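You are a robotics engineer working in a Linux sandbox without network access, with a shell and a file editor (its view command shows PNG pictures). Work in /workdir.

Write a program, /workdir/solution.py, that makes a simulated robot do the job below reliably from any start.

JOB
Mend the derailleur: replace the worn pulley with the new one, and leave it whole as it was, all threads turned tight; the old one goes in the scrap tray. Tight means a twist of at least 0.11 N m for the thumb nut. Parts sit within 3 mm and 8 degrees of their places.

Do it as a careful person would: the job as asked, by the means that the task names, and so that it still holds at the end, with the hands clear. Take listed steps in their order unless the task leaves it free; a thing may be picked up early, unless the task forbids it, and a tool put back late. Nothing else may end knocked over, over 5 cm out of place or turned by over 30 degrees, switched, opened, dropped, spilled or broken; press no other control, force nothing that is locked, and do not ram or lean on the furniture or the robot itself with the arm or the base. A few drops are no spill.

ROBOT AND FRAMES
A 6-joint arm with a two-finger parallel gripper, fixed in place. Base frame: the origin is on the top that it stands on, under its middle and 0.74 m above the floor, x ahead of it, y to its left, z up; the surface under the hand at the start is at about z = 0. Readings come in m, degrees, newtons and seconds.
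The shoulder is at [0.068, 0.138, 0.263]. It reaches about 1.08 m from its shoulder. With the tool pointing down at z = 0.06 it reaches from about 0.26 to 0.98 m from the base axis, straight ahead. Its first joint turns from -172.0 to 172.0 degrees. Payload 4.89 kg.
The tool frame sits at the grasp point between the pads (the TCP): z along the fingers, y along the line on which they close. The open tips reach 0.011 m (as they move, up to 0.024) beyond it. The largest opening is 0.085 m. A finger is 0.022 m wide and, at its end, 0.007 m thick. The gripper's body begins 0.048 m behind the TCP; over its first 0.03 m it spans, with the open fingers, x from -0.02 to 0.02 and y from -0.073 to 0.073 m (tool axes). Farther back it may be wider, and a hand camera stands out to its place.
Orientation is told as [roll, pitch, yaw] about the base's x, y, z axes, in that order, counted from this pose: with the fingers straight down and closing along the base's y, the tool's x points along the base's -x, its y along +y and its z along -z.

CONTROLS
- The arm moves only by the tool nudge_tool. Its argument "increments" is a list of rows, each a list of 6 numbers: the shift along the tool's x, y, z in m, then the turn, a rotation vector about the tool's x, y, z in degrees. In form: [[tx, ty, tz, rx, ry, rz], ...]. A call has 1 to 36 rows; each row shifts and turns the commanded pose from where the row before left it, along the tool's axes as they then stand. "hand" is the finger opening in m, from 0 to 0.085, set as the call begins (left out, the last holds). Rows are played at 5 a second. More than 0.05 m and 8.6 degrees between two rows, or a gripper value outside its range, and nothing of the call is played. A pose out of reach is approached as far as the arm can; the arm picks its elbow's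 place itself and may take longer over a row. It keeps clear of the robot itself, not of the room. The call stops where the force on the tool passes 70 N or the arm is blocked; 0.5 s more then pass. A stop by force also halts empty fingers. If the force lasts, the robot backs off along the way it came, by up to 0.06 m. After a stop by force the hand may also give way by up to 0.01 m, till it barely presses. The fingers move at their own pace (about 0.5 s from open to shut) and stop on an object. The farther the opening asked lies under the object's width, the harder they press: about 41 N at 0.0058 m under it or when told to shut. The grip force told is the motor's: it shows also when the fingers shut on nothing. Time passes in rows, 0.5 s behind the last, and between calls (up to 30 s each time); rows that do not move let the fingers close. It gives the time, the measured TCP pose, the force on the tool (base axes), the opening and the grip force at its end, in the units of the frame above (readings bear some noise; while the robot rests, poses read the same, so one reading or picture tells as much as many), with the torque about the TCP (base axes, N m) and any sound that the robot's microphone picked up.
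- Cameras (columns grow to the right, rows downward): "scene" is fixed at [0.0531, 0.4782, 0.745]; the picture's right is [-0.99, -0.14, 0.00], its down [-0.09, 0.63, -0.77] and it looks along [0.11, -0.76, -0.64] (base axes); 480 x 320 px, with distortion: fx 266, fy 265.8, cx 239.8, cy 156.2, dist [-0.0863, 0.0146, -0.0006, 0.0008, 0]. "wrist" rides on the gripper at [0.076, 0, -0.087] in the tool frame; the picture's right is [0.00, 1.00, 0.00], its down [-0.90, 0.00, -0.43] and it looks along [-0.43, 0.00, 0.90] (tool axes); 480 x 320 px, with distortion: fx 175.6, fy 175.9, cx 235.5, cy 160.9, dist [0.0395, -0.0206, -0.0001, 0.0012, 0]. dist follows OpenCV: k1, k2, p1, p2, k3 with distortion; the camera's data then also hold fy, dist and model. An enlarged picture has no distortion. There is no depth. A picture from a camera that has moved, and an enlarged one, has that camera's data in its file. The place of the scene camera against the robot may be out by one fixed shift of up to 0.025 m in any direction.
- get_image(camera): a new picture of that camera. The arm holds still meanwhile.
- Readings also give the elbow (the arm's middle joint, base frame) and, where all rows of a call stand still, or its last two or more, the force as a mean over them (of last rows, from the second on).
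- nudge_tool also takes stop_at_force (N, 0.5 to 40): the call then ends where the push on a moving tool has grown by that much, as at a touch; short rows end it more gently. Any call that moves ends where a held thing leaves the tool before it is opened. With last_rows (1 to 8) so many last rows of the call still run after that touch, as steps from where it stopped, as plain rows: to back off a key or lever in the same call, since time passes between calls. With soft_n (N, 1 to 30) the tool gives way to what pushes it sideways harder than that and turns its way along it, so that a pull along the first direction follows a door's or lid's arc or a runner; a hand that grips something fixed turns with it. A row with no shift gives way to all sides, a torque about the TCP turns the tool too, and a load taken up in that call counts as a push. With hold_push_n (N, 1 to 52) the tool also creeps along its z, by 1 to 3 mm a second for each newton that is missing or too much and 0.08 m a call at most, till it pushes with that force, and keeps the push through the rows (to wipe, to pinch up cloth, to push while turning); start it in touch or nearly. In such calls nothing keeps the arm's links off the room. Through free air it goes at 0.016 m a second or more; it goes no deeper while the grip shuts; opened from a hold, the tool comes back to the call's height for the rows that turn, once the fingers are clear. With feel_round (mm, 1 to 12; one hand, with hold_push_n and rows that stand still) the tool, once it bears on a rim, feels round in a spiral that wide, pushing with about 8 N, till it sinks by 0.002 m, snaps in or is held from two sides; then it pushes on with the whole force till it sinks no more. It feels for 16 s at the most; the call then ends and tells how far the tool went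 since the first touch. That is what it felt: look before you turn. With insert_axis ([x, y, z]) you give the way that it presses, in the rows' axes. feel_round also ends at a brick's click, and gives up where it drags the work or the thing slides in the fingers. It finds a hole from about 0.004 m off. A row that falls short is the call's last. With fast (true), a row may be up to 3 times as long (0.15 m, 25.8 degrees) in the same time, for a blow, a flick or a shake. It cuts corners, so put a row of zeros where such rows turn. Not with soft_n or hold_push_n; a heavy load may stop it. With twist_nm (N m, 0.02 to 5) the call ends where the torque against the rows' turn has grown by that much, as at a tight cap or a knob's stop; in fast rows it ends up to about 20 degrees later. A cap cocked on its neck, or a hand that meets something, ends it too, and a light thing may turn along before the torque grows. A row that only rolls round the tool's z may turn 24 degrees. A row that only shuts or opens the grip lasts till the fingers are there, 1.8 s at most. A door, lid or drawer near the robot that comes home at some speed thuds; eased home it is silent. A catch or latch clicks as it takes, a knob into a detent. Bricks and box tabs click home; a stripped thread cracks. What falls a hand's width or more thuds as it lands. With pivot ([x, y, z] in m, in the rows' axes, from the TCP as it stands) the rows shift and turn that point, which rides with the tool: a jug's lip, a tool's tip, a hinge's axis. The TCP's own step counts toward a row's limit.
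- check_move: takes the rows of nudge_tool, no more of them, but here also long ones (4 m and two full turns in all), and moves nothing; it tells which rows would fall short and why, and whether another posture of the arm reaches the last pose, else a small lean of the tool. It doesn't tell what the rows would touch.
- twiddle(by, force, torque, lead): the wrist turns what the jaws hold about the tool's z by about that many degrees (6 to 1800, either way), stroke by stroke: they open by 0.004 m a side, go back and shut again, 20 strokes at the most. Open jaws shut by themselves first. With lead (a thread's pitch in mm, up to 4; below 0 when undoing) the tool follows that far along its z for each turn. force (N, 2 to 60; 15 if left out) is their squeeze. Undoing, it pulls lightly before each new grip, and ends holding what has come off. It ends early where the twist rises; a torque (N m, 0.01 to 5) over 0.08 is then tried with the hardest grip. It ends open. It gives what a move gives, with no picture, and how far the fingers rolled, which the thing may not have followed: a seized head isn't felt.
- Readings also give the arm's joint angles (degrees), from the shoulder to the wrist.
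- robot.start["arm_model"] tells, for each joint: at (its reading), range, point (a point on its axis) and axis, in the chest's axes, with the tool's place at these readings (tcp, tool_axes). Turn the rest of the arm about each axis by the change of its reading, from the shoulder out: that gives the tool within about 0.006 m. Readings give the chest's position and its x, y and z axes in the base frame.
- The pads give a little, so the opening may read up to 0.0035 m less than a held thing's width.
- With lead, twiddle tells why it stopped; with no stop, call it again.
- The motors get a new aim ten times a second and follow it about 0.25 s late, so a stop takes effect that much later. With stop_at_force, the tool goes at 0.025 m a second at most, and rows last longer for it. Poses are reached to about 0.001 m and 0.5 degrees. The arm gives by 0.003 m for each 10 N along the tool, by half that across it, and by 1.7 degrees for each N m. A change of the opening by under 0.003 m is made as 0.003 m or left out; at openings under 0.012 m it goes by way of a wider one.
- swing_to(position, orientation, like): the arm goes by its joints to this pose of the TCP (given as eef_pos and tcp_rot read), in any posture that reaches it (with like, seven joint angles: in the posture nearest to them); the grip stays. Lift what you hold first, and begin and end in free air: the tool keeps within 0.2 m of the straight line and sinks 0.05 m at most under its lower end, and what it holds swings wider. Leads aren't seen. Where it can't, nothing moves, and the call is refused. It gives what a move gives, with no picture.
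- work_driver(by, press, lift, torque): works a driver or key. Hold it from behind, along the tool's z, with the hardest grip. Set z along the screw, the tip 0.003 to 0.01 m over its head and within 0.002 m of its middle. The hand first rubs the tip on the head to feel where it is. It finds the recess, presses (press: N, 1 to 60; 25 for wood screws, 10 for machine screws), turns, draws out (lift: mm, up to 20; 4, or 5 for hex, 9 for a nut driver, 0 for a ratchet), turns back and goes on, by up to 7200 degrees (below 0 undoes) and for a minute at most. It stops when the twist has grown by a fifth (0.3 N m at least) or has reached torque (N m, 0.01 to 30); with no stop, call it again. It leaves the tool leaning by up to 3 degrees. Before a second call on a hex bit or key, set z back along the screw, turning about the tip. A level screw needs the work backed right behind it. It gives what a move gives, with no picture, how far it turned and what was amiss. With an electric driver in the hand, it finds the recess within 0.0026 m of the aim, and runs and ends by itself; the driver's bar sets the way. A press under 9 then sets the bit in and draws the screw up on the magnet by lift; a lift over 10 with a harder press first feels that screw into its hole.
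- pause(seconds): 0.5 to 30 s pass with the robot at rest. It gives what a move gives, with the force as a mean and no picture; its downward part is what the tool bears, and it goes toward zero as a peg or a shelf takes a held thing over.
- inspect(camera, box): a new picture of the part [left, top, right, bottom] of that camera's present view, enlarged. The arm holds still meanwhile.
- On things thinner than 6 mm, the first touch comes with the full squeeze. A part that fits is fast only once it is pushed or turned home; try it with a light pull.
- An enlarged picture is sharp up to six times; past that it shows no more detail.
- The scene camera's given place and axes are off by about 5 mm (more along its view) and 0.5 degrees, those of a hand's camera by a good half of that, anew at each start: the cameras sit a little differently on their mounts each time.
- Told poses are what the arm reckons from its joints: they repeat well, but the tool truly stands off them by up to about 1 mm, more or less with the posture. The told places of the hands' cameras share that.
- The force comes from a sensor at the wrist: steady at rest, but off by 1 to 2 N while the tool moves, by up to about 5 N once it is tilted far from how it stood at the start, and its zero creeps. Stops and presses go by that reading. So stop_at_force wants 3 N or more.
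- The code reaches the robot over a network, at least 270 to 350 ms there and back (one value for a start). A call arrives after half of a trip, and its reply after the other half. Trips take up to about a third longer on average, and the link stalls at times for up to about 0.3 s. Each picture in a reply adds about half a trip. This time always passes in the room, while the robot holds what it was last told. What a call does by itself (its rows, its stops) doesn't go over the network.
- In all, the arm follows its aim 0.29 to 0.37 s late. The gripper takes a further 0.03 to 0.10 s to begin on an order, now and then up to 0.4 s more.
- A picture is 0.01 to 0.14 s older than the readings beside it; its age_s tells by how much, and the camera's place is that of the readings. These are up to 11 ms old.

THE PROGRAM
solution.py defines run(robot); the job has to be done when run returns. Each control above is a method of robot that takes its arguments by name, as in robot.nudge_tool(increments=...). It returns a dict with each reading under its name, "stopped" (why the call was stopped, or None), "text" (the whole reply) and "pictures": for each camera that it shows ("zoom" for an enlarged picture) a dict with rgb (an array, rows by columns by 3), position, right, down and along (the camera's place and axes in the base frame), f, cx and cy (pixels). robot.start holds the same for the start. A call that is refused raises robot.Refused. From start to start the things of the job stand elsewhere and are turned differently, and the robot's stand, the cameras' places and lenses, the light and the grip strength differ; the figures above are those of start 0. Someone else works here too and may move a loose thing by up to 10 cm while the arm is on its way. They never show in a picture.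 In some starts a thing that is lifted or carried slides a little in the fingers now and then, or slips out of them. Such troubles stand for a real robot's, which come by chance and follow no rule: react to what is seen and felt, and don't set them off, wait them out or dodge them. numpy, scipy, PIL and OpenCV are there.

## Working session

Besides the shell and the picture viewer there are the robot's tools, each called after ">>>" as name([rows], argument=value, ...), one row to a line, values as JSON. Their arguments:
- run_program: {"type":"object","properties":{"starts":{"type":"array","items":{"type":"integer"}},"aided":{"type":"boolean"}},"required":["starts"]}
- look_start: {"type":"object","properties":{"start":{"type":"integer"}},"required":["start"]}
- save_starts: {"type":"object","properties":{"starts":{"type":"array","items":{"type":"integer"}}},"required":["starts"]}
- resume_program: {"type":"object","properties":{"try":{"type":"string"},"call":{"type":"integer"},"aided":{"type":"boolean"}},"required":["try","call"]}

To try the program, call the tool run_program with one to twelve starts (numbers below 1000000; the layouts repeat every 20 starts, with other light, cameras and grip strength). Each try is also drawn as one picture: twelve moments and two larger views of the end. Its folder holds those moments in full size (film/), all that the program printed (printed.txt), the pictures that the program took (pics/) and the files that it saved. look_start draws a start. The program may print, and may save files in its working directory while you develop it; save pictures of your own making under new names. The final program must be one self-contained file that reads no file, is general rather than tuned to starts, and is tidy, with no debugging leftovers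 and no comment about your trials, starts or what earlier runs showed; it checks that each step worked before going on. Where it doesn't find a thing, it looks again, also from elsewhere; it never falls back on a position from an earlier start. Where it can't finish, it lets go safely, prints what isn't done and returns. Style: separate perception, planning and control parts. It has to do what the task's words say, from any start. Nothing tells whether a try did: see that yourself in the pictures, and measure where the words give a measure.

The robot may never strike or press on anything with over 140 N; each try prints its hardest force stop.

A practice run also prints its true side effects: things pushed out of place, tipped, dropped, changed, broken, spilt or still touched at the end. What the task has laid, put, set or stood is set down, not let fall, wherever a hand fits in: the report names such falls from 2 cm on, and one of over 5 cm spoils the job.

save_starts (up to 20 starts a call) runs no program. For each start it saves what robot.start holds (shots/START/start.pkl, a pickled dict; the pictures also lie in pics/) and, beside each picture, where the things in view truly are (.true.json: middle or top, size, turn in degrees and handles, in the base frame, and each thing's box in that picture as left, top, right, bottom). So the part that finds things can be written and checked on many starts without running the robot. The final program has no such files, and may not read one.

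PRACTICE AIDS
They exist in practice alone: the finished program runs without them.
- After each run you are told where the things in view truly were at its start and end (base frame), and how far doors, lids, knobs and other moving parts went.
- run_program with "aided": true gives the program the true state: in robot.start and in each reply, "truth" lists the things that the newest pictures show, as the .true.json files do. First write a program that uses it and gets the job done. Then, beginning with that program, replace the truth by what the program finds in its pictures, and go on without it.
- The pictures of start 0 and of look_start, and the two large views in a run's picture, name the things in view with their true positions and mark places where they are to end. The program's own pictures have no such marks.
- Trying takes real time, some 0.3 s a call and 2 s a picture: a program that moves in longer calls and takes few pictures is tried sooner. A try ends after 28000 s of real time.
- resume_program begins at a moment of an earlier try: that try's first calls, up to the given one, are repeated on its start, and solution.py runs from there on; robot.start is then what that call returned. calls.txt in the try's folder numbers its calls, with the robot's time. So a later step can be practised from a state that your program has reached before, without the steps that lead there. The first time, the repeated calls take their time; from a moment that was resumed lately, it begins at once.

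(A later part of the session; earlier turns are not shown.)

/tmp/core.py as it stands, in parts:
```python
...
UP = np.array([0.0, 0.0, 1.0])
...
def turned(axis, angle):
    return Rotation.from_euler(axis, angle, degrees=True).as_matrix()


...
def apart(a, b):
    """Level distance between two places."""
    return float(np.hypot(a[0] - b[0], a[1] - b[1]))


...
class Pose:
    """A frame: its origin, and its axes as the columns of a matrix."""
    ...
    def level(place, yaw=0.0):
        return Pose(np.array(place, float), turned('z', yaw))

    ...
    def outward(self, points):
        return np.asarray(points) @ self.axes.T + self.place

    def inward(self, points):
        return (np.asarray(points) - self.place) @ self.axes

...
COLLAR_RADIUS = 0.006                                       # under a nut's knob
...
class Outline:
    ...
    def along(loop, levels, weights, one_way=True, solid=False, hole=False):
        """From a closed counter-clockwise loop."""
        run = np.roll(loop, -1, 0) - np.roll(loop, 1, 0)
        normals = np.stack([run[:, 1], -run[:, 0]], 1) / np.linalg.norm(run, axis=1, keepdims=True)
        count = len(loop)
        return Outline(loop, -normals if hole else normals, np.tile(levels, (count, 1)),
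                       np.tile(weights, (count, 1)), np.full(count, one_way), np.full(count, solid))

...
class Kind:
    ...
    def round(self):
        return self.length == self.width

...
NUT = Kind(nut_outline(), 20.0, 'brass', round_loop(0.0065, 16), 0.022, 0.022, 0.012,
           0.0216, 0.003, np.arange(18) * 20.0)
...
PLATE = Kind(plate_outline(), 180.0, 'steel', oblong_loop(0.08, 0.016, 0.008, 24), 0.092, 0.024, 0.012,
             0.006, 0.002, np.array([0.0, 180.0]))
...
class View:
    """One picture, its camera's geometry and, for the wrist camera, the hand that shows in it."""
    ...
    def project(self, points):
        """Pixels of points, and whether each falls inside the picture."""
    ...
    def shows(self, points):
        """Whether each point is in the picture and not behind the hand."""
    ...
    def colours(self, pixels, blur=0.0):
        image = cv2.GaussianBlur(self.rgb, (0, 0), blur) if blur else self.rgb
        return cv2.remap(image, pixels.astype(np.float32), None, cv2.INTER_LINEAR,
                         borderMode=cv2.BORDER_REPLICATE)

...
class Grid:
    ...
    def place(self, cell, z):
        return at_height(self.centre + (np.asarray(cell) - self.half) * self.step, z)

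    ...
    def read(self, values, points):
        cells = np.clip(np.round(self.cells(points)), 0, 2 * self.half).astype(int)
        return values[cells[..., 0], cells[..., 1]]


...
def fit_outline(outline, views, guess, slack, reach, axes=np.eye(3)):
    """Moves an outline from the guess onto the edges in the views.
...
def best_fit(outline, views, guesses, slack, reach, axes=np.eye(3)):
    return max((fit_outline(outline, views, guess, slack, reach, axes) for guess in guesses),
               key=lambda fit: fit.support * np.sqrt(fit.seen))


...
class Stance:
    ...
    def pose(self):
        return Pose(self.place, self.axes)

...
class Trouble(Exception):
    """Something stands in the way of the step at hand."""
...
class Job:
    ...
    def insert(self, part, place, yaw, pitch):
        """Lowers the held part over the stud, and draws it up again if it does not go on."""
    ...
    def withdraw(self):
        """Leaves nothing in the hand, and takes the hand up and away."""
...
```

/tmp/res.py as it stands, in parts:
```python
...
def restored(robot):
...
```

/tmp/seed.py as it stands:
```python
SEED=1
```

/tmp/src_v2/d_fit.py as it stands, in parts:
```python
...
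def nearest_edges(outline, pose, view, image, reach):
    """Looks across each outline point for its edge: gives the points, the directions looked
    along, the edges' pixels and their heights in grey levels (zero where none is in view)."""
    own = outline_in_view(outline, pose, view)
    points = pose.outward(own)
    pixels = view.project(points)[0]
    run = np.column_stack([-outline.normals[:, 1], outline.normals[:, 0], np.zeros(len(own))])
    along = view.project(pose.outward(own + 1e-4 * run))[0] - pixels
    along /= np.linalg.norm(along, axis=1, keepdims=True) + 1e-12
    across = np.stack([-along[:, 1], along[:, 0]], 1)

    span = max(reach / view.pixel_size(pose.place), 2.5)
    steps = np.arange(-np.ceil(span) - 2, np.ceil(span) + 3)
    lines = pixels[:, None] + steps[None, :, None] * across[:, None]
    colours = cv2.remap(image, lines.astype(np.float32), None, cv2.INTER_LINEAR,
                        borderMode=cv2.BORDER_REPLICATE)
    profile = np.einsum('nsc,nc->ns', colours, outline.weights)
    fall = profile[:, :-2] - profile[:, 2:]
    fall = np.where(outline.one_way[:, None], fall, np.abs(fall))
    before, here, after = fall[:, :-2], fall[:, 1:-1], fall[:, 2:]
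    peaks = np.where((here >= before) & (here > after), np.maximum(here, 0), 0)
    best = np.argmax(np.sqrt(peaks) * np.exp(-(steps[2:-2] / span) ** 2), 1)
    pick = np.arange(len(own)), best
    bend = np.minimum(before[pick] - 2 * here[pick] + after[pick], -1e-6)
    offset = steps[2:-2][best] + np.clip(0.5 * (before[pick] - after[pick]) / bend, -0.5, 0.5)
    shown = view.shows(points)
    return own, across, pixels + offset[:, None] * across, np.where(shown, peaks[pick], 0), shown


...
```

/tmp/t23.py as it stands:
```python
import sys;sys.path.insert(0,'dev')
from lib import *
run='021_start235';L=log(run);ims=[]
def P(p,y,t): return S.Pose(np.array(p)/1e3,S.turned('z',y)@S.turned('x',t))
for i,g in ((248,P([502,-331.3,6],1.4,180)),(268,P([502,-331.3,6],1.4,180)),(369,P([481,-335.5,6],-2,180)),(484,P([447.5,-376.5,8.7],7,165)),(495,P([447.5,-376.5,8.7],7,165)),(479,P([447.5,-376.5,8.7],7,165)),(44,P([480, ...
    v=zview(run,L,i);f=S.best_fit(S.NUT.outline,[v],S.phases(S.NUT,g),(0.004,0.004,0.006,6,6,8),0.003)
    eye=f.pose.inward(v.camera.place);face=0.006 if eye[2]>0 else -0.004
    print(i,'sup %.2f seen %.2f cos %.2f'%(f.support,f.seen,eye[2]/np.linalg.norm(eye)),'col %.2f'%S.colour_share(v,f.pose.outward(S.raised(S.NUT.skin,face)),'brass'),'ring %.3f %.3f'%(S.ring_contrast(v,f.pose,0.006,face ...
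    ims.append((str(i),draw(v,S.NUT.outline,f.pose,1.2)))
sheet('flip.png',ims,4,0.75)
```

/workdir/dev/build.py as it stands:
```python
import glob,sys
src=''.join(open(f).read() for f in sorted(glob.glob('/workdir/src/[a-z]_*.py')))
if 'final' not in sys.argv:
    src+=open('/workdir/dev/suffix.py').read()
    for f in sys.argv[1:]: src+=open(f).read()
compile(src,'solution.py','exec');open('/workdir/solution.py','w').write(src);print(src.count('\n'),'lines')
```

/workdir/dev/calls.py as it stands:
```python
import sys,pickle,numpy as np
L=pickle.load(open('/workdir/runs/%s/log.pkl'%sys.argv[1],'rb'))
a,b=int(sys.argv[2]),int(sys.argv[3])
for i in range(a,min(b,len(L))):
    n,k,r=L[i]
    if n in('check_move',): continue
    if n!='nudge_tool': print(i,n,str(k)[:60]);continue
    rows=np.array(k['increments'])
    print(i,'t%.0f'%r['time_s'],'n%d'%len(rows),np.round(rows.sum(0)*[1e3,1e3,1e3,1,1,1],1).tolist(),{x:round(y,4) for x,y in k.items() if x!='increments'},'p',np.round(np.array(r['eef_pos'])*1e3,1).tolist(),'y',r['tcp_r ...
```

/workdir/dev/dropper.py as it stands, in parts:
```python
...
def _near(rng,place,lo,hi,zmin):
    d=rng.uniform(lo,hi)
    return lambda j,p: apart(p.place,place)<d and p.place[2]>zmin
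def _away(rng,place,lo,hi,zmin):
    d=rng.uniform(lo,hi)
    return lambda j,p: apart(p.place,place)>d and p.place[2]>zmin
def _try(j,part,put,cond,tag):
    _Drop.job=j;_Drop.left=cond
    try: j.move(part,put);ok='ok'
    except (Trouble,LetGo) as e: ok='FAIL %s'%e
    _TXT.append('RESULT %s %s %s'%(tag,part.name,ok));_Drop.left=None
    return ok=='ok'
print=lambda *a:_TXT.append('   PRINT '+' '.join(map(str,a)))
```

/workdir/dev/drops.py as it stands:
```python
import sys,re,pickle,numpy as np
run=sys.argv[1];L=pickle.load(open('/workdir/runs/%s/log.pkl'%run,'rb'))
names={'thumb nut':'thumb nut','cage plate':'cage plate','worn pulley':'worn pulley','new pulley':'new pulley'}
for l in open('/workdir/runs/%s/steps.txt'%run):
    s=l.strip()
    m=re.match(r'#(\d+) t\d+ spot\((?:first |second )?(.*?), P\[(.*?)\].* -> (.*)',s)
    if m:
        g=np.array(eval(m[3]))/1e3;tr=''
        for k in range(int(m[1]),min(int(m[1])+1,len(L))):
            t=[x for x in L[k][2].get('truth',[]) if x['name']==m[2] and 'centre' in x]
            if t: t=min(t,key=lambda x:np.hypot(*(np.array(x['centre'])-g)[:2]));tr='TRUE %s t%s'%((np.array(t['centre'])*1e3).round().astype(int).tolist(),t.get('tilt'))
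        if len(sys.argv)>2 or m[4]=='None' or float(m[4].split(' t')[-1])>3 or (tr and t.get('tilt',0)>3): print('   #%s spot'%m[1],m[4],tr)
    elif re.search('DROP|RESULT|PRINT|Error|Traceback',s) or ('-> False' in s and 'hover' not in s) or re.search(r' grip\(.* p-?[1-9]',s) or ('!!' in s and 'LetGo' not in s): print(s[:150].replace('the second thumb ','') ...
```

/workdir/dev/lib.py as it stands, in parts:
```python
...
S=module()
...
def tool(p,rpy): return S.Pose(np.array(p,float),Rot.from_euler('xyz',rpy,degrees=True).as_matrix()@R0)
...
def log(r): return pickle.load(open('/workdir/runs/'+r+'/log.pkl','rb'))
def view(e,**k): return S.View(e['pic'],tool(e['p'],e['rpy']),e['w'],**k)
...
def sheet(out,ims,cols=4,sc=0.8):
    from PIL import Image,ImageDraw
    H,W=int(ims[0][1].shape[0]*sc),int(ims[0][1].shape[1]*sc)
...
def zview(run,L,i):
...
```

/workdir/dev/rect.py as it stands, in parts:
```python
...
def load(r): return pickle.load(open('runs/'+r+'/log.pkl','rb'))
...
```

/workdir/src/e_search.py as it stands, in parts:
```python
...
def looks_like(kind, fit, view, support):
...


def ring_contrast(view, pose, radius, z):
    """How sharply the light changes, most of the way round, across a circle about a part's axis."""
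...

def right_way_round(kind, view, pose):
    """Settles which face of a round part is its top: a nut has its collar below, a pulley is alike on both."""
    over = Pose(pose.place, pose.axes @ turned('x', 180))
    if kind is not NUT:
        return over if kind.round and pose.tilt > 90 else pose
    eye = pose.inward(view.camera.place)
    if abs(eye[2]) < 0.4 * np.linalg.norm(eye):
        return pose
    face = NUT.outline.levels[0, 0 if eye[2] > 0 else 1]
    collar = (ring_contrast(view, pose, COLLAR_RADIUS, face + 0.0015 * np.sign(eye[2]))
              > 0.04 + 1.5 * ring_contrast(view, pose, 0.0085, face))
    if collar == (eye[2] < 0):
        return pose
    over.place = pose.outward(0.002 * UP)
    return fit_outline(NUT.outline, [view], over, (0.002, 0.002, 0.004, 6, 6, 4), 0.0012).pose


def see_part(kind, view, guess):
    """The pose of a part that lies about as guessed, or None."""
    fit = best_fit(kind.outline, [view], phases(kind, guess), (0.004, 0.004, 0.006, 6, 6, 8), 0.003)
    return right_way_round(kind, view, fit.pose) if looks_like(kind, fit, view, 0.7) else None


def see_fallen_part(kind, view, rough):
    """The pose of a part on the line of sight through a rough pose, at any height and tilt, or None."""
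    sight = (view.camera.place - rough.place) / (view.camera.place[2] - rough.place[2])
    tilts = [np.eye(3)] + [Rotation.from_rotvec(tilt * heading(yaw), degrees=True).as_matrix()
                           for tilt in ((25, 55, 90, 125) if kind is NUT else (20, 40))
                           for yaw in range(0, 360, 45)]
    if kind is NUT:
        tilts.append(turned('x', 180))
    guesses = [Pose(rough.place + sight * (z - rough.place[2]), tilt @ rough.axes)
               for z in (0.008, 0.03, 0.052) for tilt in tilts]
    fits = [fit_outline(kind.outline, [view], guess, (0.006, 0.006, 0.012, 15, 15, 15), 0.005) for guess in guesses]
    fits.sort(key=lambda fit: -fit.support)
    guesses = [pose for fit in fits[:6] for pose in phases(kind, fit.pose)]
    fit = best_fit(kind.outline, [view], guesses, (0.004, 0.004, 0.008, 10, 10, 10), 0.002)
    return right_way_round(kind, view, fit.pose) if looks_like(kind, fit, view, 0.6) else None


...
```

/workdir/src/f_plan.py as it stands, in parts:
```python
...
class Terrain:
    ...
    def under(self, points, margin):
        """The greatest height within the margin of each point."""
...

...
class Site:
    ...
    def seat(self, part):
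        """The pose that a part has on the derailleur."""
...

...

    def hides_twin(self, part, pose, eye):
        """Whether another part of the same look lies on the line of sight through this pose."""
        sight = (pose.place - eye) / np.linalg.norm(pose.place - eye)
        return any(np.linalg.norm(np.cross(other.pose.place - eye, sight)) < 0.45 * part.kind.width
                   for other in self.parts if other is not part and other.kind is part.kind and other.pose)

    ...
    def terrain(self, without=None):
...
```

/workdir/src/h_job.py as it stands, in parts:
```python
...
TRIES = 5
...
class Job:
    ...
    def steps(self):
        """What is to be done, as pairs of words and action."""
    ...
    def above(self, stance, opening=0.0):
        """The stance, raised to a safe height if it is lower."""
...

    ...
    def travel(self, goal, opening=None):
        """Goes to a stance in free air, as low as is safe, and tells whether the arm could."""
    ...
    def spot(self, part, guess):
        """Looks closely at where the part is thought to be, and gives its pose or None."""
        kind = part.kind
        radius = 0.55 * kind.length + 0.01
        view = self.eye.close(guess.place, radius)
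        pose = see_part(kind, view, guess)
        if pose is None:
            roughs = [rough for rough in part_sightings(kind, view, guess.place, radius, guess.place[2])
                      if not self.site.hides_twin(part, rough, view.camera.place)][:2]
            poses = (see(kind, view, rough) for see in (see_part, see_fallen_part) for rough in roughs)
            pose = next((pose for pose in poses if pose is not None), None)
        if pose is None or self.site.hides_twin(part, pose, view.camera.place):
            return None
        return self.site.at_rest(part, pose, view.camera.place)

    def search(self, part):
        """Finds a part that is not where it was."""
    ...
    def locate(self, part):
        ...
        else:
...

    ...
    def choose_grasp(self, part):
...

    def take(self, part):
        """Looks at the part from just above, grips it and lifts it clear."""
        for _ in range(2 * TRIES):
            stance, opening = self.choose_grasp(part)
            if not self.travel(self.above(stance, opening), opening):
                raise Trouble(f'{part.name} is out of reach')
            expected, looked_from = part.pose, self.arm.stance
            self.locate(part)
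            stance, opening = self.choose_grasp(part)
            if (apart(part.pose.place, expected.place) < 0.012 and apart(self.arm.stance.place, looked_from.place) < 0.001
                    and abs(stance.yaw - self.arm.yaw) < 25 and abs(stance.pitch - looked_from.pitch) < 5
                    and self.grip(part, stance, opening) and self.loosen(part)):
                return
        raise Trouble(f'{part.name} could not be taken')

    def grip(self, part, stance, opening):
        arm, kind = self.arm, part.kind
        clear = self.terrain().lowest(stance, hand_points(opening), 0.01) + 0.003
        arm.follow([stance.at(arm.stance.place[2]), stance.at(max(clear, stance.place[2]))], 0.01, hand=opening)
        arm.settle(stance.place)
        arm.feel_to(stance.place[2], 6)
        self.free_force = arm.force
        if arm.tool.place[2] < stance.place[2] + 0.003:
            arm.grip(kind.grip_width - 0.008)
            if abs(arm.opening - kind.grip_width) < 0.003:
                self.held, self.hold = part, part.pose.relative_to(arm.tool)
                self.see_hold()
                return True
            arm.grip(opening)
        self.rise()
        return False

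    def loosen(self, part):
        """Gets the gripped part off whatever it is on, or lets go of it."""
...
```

View /workdir/pics/flip.png

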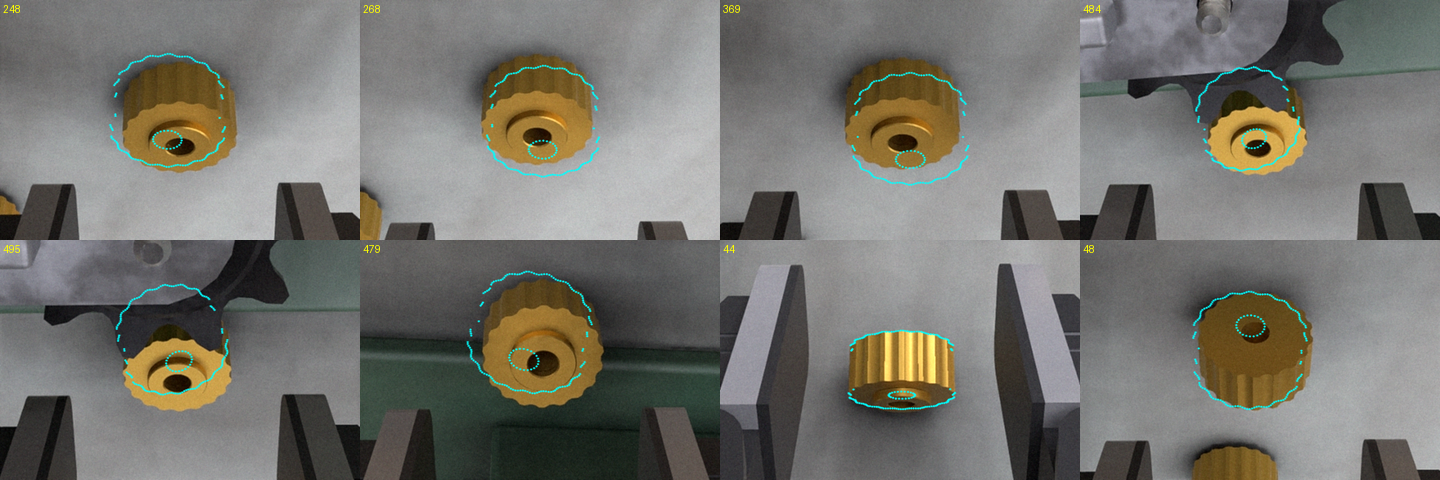

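```bash
cd /workdir && cat > dev/ed.py <<'E'
def sub(p,a,b):
    p='/workdir/src/'+p
    s=open(p).read();assert s.count(a)==1,(p,a[:60],s.count(a));open(p,'w').write(s.replace(a,b))
E
python - <<'E'
import sys;sys.path.insert(0,'dev')
from ed import sub
sub('d_fit.py','''    across = np.stack([-along[:, 1], along[:, 0]], 1)
''','''    across = np.stack([-along[:, 1], along[:, 0]], 1) * np.sign(pose.inward(view.camera.place)[2])
''')
E
python /tmp/t23.py
```

```text
248 sup 0.97 seen 1.00 cos -0.64 col 1.00 ring 0.043 0.021 179
268 sup 0.96 seen 1.00 cos -0.68 col 1.00 ring 0.079 0.022 180
369 sup 0.96 seen 1.00 cos -0.64 col 1.00 ring 0.053 0.021 180
484 sup 0.74 seen 1.00 cos -0.71 col 1.00 ring 0.129 0.016 162
495 sup 0.67 seen 1.00 cos -0.69 col 1.00 ring 0.117 0.015 162
479 sup 0.98 seen 1.00 cos -0.85 col 1.00 ring 0.141 0.024 161
44 sup 0.68 seen 1.00 cos 0.30 col 0.94 ring 0.092 0.033 90
48 sup 0.82 seen 1.00 cos -0.75 col 1.00 ring 0.028 0.023 90
```

View /workdir/pics/flip.png

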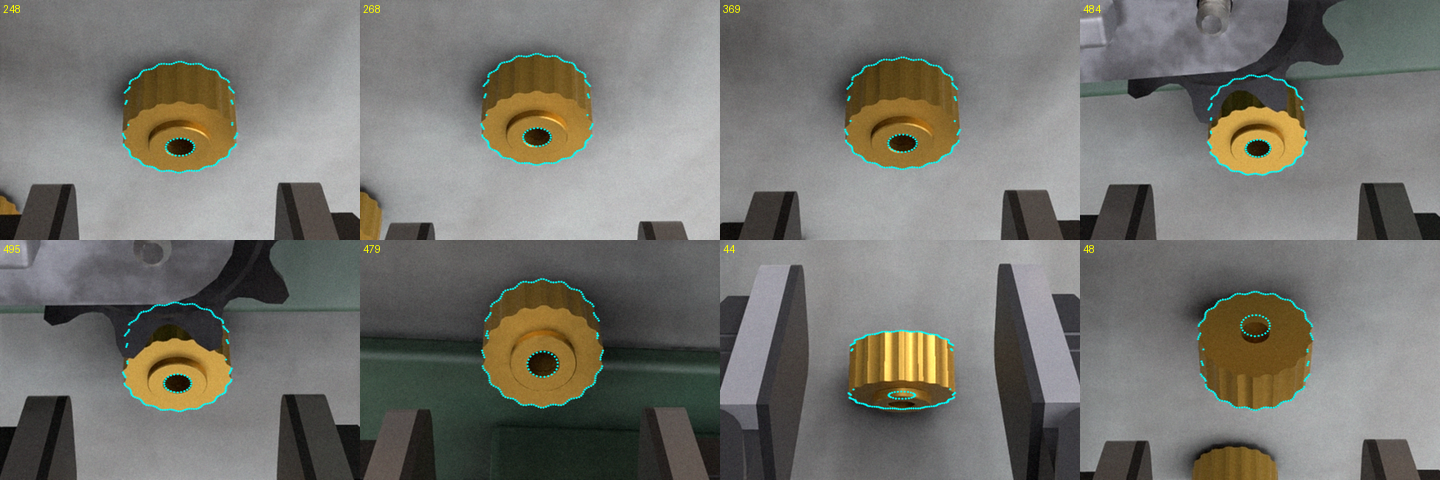

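```bash
cd /workdir && python - <<'E'
import sys;sys.path.insert(0,'dev')
from ed import sub
s=open('src/e_search.py').read()
old=s[s.index('def right_way_round'):s.index('def see_part')]
sub('e_search.py',old,'''def right_way_round(kind, view, fit):
    """The fitted pose, with the right face as its top. A pulley is alike on both. A nut has its collar
    below, which shows as a ring from straight on, and from aslant by where the bore's mouth lies."""
    pose = fit.pose
    over = Pose(pose.place, pose.axes @ turned('x', 180))
    if kind is not NUT:
        return over if kind.round and pose.tilt > 90 else pose
    over.place = pose.outward(0.002 * UP)
    rival = fit_outline(NUT.outline, [view], over, (0.002, 0.002, 0.004, 6, 6, 4), 0.0012)
    eye = pose.inward(view.camera.place)
    if abs(eye[2]) < 0.8 * np.linalg.norm(eye):
        return rival.pose if rival.support > fit.support + 0.04 else pose
    face = NUT.outline.levels[0, 0 if eye[2] > 0 else 1]
    collar = (ring_contrast(view, pose, COLLAR_RADIUS, face + 0.0015 * np.sign(eye[2]))
              > 0.03 + 1.5 * ring_contrast(view, pose, 0.0085, face))
    return pose if collar == (eye[2] < 0) else rival.pose


''')
sub('e_search.py','right_way_round(kind, view, fit.pose) if looks_like(kind, fit, view, 0.7)','right_way_round(kind, view, fit) if looks_like(kind, fit, view, 0.7)')
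sub('e_search.py','right_way_round(kind, view, fit.pose) if looks_like(kind, fit, view, 0.6)','right_way_round(kind, view, fit) if looks_like(kind, fit, view, 0.6)')
s=open('src/h_job.py').read()
old=s[s.index('    def take(self, part):'):s.index('    def grip(self, part')]
sub('h_job.py',old,'''    def take(self, part):
        """Looks at the part from just above, grips it and lifts it clear. A part that is hidden from
        there is gripped where it has been seen from elsewhere more than once."""
        for attempt in range(2 * TRIES):
            stance, opening = self.choose_grasp(part)
            if not self.travel(self.above(stance, opening), opening):
                raise Trouble(f'{part.name} is out of reach')
            expected, looked_from = part.pose, self.arm.stance
            self.locate(part)
            stance, opening = self.choose_grasp(part)
            error = apart(part.pose.place, expected.place)
            ready = (error < 0.012 and apart(self.arm.stance.place, looked_from.place) < 0.001
                     and abs(stance.yaw - self.arm.yaw) < 25 and abs(stance.pitch - looked_from.pitch) < 5)
            if not ready and attempt > 1 and error < 0.004:
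                ready = self.travel(self.above(stance, opening), opening)
            if ready and self.grip(part, stance, opening) and self.loosen(part):
                return
        raise Trouble(f'{part.name} could not be taken')

''')
E
cat > /tmp/t24.py <<'E'
import sys,re;sys.path.insert(0,'dev')
from lib import *
# every nut look of a run, from both wrong and right guesses
for run in ('021_start235',):
  L=log(run);bad=0;n=0
  for l in open('runs/%s/steps.txt'%run):
    m=re.search(r'#(\d+) t\d+ spot\(\w+ thumb nut, .*-> P\[(.*?), (.*?), (.*?)\] y(\S+) t(\S+)',l)
    if not m: continue
    i=int(m[1]);g=np.array([float(m[2]),float(m[3]),float(m[4])])/1e3
    t=[x for x in L[i][2].get('truth',[]) if x['name']=='thumb nut' and 'centre' in x]
    if not t: continue
    t=min(t,key=lambda x:np.linalg.norm(np.array(x['centre'])-g))
    if 30<t['tilt']<150: continue
    v=zview(run,L,i)
    for flip in (0,180):
        p=S.see_part(S.NUT,v,S.Pose(g,S.turned('z',float(m[5]))@S.turned('x',flip)));n+=1
        if p is None or abs(p.tilt-t['tilt'])>8: bad+=1;print(i,flip,p and round(p.tilt),t['tilt'])
  print(bad,n)
E
python /tmp/t24.py | tr '\n' ';'
```

```text
479 0 None 161;1 96;
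```

```bash
cd /workdir && cat >> dev/dropper.py <<'E'
def _at(rng,j,z,lo=-0.005,hi=0.042):
    y=rng.uniform(lo,hi)
    return lambda j,p: abs(j.site.frame.inward(p.place)[1]-y)<0.01 and p.place[2]>z
E
cat > /tmp/p_plate.py <<'E'
def _run(robot):
    j=restored(robot);rng=np.random.default_rng(SEED);p=j.plate
    for n in range(4):
        if not _try(j,p,j.park,_at(rng,j,0.066),'park%d'%n): break
        if not _try(j,p,j.mount,_at(rng,j,0.066),'mount%d'%n): break
    j.withdraw()
E
python dev/build.py /tmp/res.py dev/dropper.py /tmp/seed.py /tmp/p_plate.py
```

```text
1865 lines
```

>>> resume_program(try="018_start235", call=344, aided=true)

```text
start 235: the program ran to its end; ended at 655 s after 65 calls; force stops 0; side effects: none; picture: runs/022_start235/film.png
truly, at the start (base frame, m): upper pulley middle [0.421, -0.407, 0.038], turned 135.0 degrees; new pulley middle [0.582, -0.54, 0.005], turned -88.0 degrees; cage plate middle [0.445, -0.431, 0.049], turned 135.0 degrees; thumb nut middle [0.47, -0.455, 0.052], turned 135.0 degrees; thumb nut middle [0.421, -0.407, 0.052], turned 135.0 degrees; worn pulley middle [0.47, -0.455, 0.038], turned 135.0 degrees; scrap tray top [0.672, -0.629, 0.004], turned 135.0 degrees; leaflet middle [0.188, -0.478, 0.133], turned 139.0 degrees
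truly, at the end (base frame, m): upper pulley middle [0.421, -0.408, 0.038], turned 135.0 degrees; new pulley middle [0.47, -0.455, 0.038], turned -162.0 degrees; cage plate middle [0.499, -0.384, 0.006], turned 87.0 degrees; thumb nut middle [0.524, -0.389, 0.006], turned 149.0 degrees; thumb nut middle [0.475, -0.341, 0.006], turned 149.0 degrees; worn pulley middle [0.671, -0.63, 0.009], turned -159.0 degrees; scrap tray top [0.672, -0.629, 0.004], turned 135.0 degrees; leaflet middle [0.188, -0.478, 0.133], turned 139.0 degrees; scrap tray middle [0.672, -0.629, 0.014], turned 135.0 degrees
```

```bash
cd /workdir; python dev/drops.py $(ls runs | tail -1)
```

```text
#2 t585 move(cage plate, g) !! Trouble('there is no room to grip the cage plate')
DROP the cage plate at P[-2.1, 17.9, 69.3] y0.2 t0.4
PRINT the cage plate: it slipped out of the fingers
   #26 spot P[496.0, -383.8, 8.7] y-93.4 t7.8 TRUE [499, -384, 6] t135
#27 t611 take(cage plate) !! Trouble('there is no room to grip the cage plate')
   #30 spot None TRUE [499, -384, 6] t135
   #36 spot None TRUE [499, -384, 6] t135
   #40 spot None TRUE [499, -384, 6] t135
   #47 spot None TRUE [499, -384, 6] t135
   #51 spot None TRUE [499, -384, 6] t135
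   #55 spot None TRUE [499, -384, 6] t135
   #59 spot None TRUE [499, -384, 6] t135
   #63 spot P[389.3, -456.8, -16.1] y-52.6 t14.6 TRUE [499, -384, 6] t135
RESULT park0 the cage plate FAIL there is no room to grip the cage plate
```

```bash
cd /workdir && cat > dev/pics.py <<'E'
import sys;sys.path.insert(0,'/workdir/dev')
from lib import *
run=sys.argv[1];L=log(run);ims=[]
for i in map(int,sys.argv[2:]):
    while 'pictures' not in L[i][2] or L[i][0]=='nudge_tool': i+=1
    p=L[i][2]['pictures'];ims.append((str(i),np.asarray((p.get('zoom') or p.get('wrist') or p['scene'])['rgb'])*1.25))
sheet('look.png',ims,min(3,len(ims)),0.9)
E
python dev/pics.py 022_start235 23 26 30 40 47 63
```

```text
(no output)
```

View /workdir/pics/look.png

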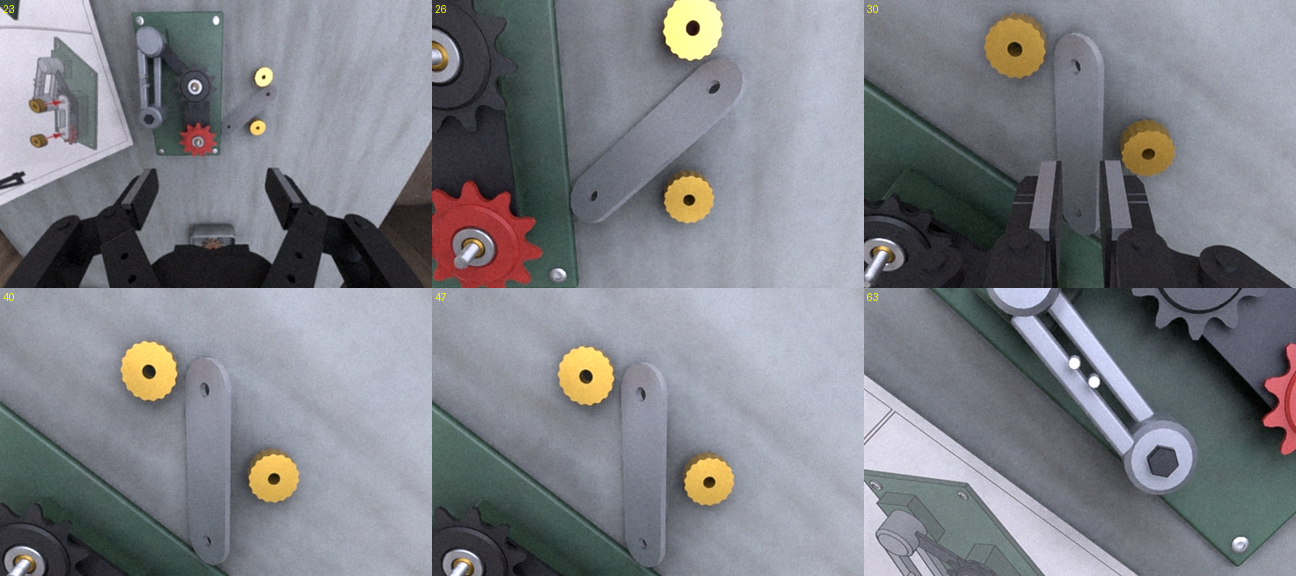

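```bash
cd /workdir && python dev/calls.py 014_start205 189 200 | cut -c1-260; grep -A6 "#193 t373 park" runs/014_start205/steps.txt | cut -c1-160; python dev/calls.py 018_start244 328 332 | cut -c1-260; grep -l "left the tool" runs/0[01]*/printed.txt runs/0[01]*/calls.txt 2>/dev/null; python - <<'E'
import pickle,glob
for f in sorted(glob.glob('/workdir/runs/0[01]*/log.pkl')):
    L=pickle.load(open(f,'rb'))
    for i,e in enumerate(L):
        try:
            r=e[2] if isinstance(e,tuple) else e
            if 'left the tool' in str(r.get('stopped')): print(f.split('/')[-2],i,r.get('eef_pos'),str(r['stopped'])[:200])
        except Exception as x: pass
E
```

```text
189 t365 n8 [0.0, 0.0, -3.0, 0.0, 0.0, -72.0] {'hand': 0.0136} p [387.6, -190.1, 78.6] y 36.2 F [2.1, 1.5, -5.9] T [0.08, 0.01, 0.0] w 0.0217 g 37.5  
190 t368 n6 [0.0, 0.0, 2.8, 0.0, 0.0, 72.0] {'hand': 0.029} p [387.6, -191.0, 77.5] y -36.0 F [0.0, 0.4, 0.0] T [-0.08, -0.01, 0.03] w 0.029 g 0.1  
191 t371 n8 [0.0, 0.0, -3.0, 0.0, 0.0, -72.0] {'hand': 0.0136} p [387.7, -190.5, 80.6] y 36.1 F [-0.1, -0.2, -1.0] T [0.02, -0.03, 0.02] w 0.0217 g 37.1  
192 t373 n4 [0.0, 0.0, -9.2, 0.0, 0.0, 0.0] {'stop_at_force': 9} p [387.5, -190.6, 89.5] y 36.0 F [0.6, 0.2, -1.0] T [-0.04, 0.07, 0.01] w 0.0217 g 37.0  
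195 t376 n5 [-49.0, 68.5, 27.0, 0.0, 0.0, 0.0] {} p [386.7, -106.3, 63.1] y 36.0 F [-0.2, 0.1, -0.1] T [-0.04, -0.05, 0.03] w 0.0136 g 0.0 stopped in row 5: the held thing left th 
196 t377 n2 [0.1, 0.0, -16.7, 0.0, 0.0, 0.0] {} p [386.6, -106.4, 80.0] y 36.0 F [-0.2, 0.3, -0.7] T [-0.07, -0.04, 0.01] w 0.0136 g 0.0  
198 t379 n2 [-28.1, -0.3, -60.3, 0.0, -0.2, 0.0] {'hand': 0.085} p [409.9, -89.5, 140.0] y 36.0 F [0.5, 0.1, -0.3] T [-0.04, 0.07, 0.0] w 0.0851 g 0.0  
199 get_image {'camera': 'wrist'}
 #193 t373 park(second thumb nut) !! LetGo('it slipped out of the fingers')
  #193 t373 set_down(second thumb nut, [387.2, -106.7, 0.0], 36) !! LetGo('it slipped out of the fingers')
 #197 t377 search(second thumb nut) -> None
  #200 t379 sight_part(second thumb nut, , [387.3, -106.2, 0.0]) -> [P[385.5, -115.1, 12.0] y0.0 t0.0]
  #202 t381 spot(second thumb nut, P[385.5, -115.1, 12.0] y0.0 t0.0) -> P[385.6, -113.6, 6.0] y3.8 t0.0
 #203 t381 take(second thumb nut) -> None
  #206 t385 spot(second thumb nut, P[385.6, -113.6, 6.0] y3.8 t0.0) -> P[385.5, -113.5, 6.0] y3.8 t0.0
328 t662 n2 [0.0, 0.0, 0.0, 0.0, 0.0, 0.0] {'hand': 0.0} p [451.1, -57.9, 28.3] y 0.3 F [-0.2, -0.5, 0.3] T [0.06, -0.03, 0.01] w 0.0059 g 38.5  
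329 inspect {'camera': 'wrist', 'box': [128, 122, 345, 266]}
330 t667 n12 [0.0, 0.0, -35.7, 0.0, 0.0, 0.0] {'stop_at_force': 9} p [450.8, -57.8, 64.5] y 0.3 F [-0.3, -0.9, -0.1] T [0.12, -0.04, -0.01] w 0.0 g 28.5 stopped in row 12: the held thing left t 
331 t668 n2 [0.0, 0.0, -15.3, -0.1, 0.0, 0.0] {} p [450.5, -57.6, 79.6] y 0.3 F [0.2, -0.6, -0.1] T [0.06, 0.03, 0.0] w 0.0 g 29.1  
runs/004_start9/printed.txt
runs/005_start9/printed.txt
runs/011_start116/printed.txt
014_start205 195 [0.3867, -0.1063, 0.0631] stopped in row 5: the held thing left the tool; the commanded pose is now the measured one
018_start235 316 [0.5348, -0.3163, 0.0641] stopped in row 12: the held thing left the tool; the commanded pose is now the measured one
018_start244 330 [0.4508, -0.0578, 0.0645] stopped in row 12: the held thing left the tool; the commanded pose is now the measured one
019_start244 10 [0.287, -0.1418, 0.0728] stopped in row 1: the held thing left the tool; the commanded pose is now the measured one
```

```bash
cd /workdir && python - <<'E'
import sys;sys.path.insert(0,'dev')
from ed import sub
sub('h_job.py','''            pose = next((pose for pose in poses if pose is not None), None)
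        if pose is None or self.site.hides_twin(part, pose, view.camera.place):
            return None
''','''            pose = next((pose for pose in poses if pose is not None and self.site.can_lie(part, pose)), None)
        if pose is None or not self.site.can_lie(part, pose) or self.site.hides_twin(part, pose, view.camera.place):
            return None
''')
sub('f_plan.py','''    def hides_twin(self, part, pose, eye):''','''    def can_lie(self, part, pose):
        """Whether the part would be neither in the bench nor in the air at this pose."""
        hull = pose.outward(part.kind.hull())
        below = self.terrain(without=part).under(hull, 0.004).max()
        return pose.place[2] > -0.002 and hull[:, 2].min() < below + 0.008

    def hides_twin(self, part, pose, eye):''')
E
cat > /tmp/p_pul.py <<'E'
def _run(robot):
    j=restored(robot);rng=np.random.default_rng(SEED);p=j.worn
    for n in range(4):
        tray=j.site.tray.place
        c=_near(rng,tray,0.03,0.09,0.03) if n%2 else _away(rng,j.site.seat(p).place,0.0,0.05,0.062)
        if not _try(j,p,j.scrap,c,'scrap%d'%n): break
        if not _try(j,p,j.mount,_near(rng,j.site.seat(p).place,0.003,0.05,0.06),'mount%d'%n): break
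    j.withdraw()
E
python dev/mkres.py 018_start235 256; python dev/build.py /tmp/res.py dev/dropper.py /tmp/seed.py /tmp/p_pul.py
```

```text
1873 lines
```

>>> resume_program(try="018_start235", call=256, aided=true)

```text
start 235: the program ran to its end; ended at 606 s after 113 calls; force stops 0; side effects: none; picture: runs/023_start235/film.png
truly, at the start (base frame, m): upper pulley middle [0.421, -0.407, 0.038], turned 135.0 degrees; new pulley middle [0.582, -0.54, 0.005], turned -88.0 degrees; cage plate middle [0.445, -0.431, 0.049], turned 135.0 degrees; thumb nut middle [0.47, -0.455, 0.052], turned 135.0 degrees; thumb nut middle [0.421, -0.407, 0.052], turned 135.0 degrees; worn pulley middle [0.47, -0.455, 0.038], turned 135.0 degrees; scrap tray top [0.672, -0.629, 0.004], turned 135.0 degrees; leaflet middle [0.188, -0.478, 0.133], turned 139.0 degrees
truly, at the end (base frame, m): upper pulley middle [0.421, -0.407, 0.038], turned 135.0 degrees; new pulley middle [0.582, -0.54, 0.005], turned -88.0 degrees; cage plate middle [0.536, -0.316, 0.006], turned 135.0 degrees; thumb nut middle [0.523, -0.389, 0.006], turned 149.0 degrees; thumb nut middle [0.475, -0.341, 0.006], turned 149.0 degrees; worn pulley middle [0.645, -0.604, 0.018], turned -122.0 degrees; scrap tray top [0.672, -0.629, 0.004], turned 135.0 degrees; scrap tray middle [0.672, -0.629, 0.014], turned 135.0 degrees
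```

```bash
cd /workdir; python dev/drops.py $(ls runs | tail -1)
```

```text
DROP the worn pulley at P[71.2, 1.9, 68.0] y26.0 t0.2
PRINT the worn pulley: it slipped out of the fingers
RESULT scrap0 the worn pulley ok
DROP the worn pulley at P[72.2, 2.3, 68.1] y77.2 t0.1
PRINT the worn pulley: it slipped out of the fingers
   #68 spot P[510.3, -497.3, 7.3] y9.4 t5.3 TRUE [511, -497, 6] t5
   #72 spot P[510.1, -496.9, 7.3] y9.4 t5.3 TRUE [511, -497, 6] t5
#74 t550 grip(worn pulley, S[511.2, -498.1, 24.6] y-47.9 p5, 0.0615) -> True
RESULT mount0 the worn pulley ok
#90 t576 move(worn pulley, g) !! Trouble('there is no room to grip the worn pulley')
DROP the worn pulley at P[262.5, 14.7, 44.9] y-174.5 t0.4
PRINT the worn pulley: it slipped out of the fingers
   #111 spot P[644.7, -604.9, 17.5] y14.6 t29.9 TRUE [645, -604, 18] t31
#112 t602 take(worn pulley) !! Trouble('there is no room to grip the worn pulley')
RESULT scrap1 the worn pulley FAIL there is no room to grip the worn pulley
```

```bash
cd /workdir && python dev/pics.py 023_start235 108 111
```

```text
(no output)
```

View /workdir/pics/look.png

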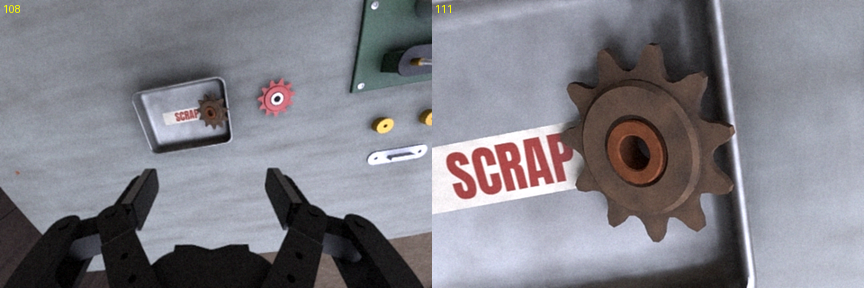

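```bash
cd /workdir && cat > /tmp/t25.py <<'E'
import sys,re,os;sys.path.insert(0,'dev')
from lib import *
def contrast(view,lines):
    light=np.log(view.colours(view.project(lines)[0],0.7).sum(-1)+15)
    light=S.ndimage.uniform_filter1d(light,5,0,mode='nearest')
    ch=np.abs(light[:,6:]-light[:,:-6]).max(1)[view.shows(lines).all(1)]
    return (float(np.percentile(ch,40)) if len(ch) else 0.0),len(ch)
def rib(view,pose,z):
    xs,ys=np.meshgrid(np.linspace(-0.012,0.012,25),np.linspace(-0.006,0.006,61),indexing='ij')
    return contrast(view,pose.outward(np.stack([xs,ys,np.full_like(xs,z)],-1)))
for run in [d.split('/')[-1] for d in sorted(glob.glob('runs/01[348]_*'))]+['022_start235']:
    L=log(run);o=[]
    for l in open('runs/%s/steps.txt'%run):
        m=re.search(r'#(\d+) t\d+ spot\(cage plate, .*-> P\[(.*?), (.*?), (.*?)\] y(\S+) t(\S+)',l)
        if not m: continue
        i=int(m[1]);k=max(x for x in range(i) if 'eef_pos' in L[x][2]);r=L[k][2]
        v=S.View(L[i][2]['pictures']['zoom'],tool(r['eef_pos'],r['tcp_rot']),r['width'])
        g=S.Pose.level(np.array([float(m[2]),float(m[3]),float(m[4])])/1e3,float(m[5]))
        f=S.best_fit(S.PLATE.outline,[v],[g],(0.006,0.006,0.008,6,6,8),0.005)
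        c,n=rib(v,f.pose,-0.003);o.append('%.2f/%d s%.2f'%(c,n,f.support))
    print(run[4:],o)
run='022_start235';L=log(run)
for i in (26,30,36,40,47,51):
    v=zview(run,L,i);o=[]
    for t in (135,180,225,45,-45):
        ax=S.turned('z',87)@S.turned('x',t);g=S.Pose(np.array([0.4965,-0.384,0.0095])+ax[:,2]*0.0045,ax)
        f=S.fit_outline(S.PLATE.outline,[v],g,(0.006,0.006,0.012,15,15,15),0.005)
        o.append('t%.0f z%.0f s%.2f c%.2f'%(f.pose.tilt,f.pose.place[2]*1e3,f.support,rib(v,f.pose,-0.006)[0]))
    print(i,o)
E
python /tmp/t25.py
```

```text
start200 ['0.30/25 s0.90', '0.42/25 s1.00', '0.36/25 s0.99', '0.29/25 s0.90']
start201 ['0.28/25 s0.89', '0.42/25 s1.00', '0.34/25 s1.00', '0.36/25 s0.91']
start202 ['0.36/25 s0.77', '0.28/25 s0.91', '0.35/25 s1.00', '0.39/25 s0.93']
start203 ['0.46/25 s0.81', '0.34/25 s0.91', '0.37/25 s1.00', '0.42/25 s0.88']
start204 []
start205 ['0.29/25 s0.90', '0.35/25 s1.00', '0.33/25 s1.00', '0.26/25 s0.87']
start206 ['0.34/25 s0.80', '0.26/25 s0.91', '0.24/25 s1.00', '0.30/25 s0.84']
start207 ['0.27/25 s0.79', '0.32/25 s0.89', '0.33/25 s0.89', '0.34/25 s0.86']
start208 ['0.26/25 s0.55', '0.32/25 s0.76', '0.37/25 s0.89', '0.37/25 s0.58']
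start209 ['0.29/25 s0.89', '0.30/25 s0.99', '0.33/25 s1.00', '0.40/25 s0.92']
start210 ['0.30/25 s0.91', '0.32/25 s0.99', '0.34/25 s1.00', '0.35/25 s0.94']
start211 ['0.26/25 s0.81', '0.28/25 s0.90', '0.25/25 s1.00', '0.34/25 s0.88']
start212 ['0.30/25 s0.79', '0.32/25 s0.90', '0.33/25 s0.99', '0.41/25 s0.75']
start213 ['0.28/25 s0.90', '0.33/25 s0.89', '0.36/25 s0.87', '0.33/25 s0.88']
start218 ['0.29/25 s0.80', '0.31/25 s0.91', '0.35/25 s0.88', '0.32/25 s0.85']
start235 ['0.33/25 s0.92', '0.44/25 s1.00', '0.44/25 s1.00', '0.62/25 s1.00', '0.39/25 s1.00', '0.34/25 s0.89']
start244 ['0.35/25 s0.90', '0.34/25 s1.00', '0.31/25 s1.00', '0.51/25 s1.00', '0.19/25 s0.99', '0.30/25 s0.91']
start235 ['0.31/25 s0.92', '0.02/25 s0.73', '0.71/25 s0.64']
26 ['t141 z6 s0.78 c0.02', 't162 z3 s0.73 c0.02', 't144 z5 s0.48 c0.02', 't35 z11 s0.49 c0.02', 't39 z13 s0.79 c0.02']
30 ['t141 z7 s0.63 c0.02', 't146 z-0 s0.56 c0.02', 't142 z4 s0.57 c0.03', 't37 z10 s0.55 c0.02', 't38 z13 s0.72 c0.02']
36 ['t142 z6 s0.79 c0.01', 't152 z-5 s0.43 c0.02', 't143 z-1 s0.72 c0.02', 't37 z5 s0.71 c0.02', 't38 z11 s0.75 c0.02']
40 ['t142 z4 s0.76 c0.02', 't153 z0 s0.52 c0.02', 't142 z-0 s0.70 c0.02', 't38 z7 s0.70 c0.02', 't38 z12 s0.76 c0.02']
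47 ['t142 z6 s0.77 c0.02', 't140 z-14 s0.55 c0.02', 't141 z5 s0.74 c0.02', 't38 z11 s0.71 c0.02', 't38 z13 s0.78 c0.02']
51 ['t142 z6 s0.77 c0.01', 't162 z-8 s0.37 c0.02', 't143 z-0 s0.71 c0.02', 't37 z7 s0.71 c0.02', 't38 z13 s0.73 c0.01']
```

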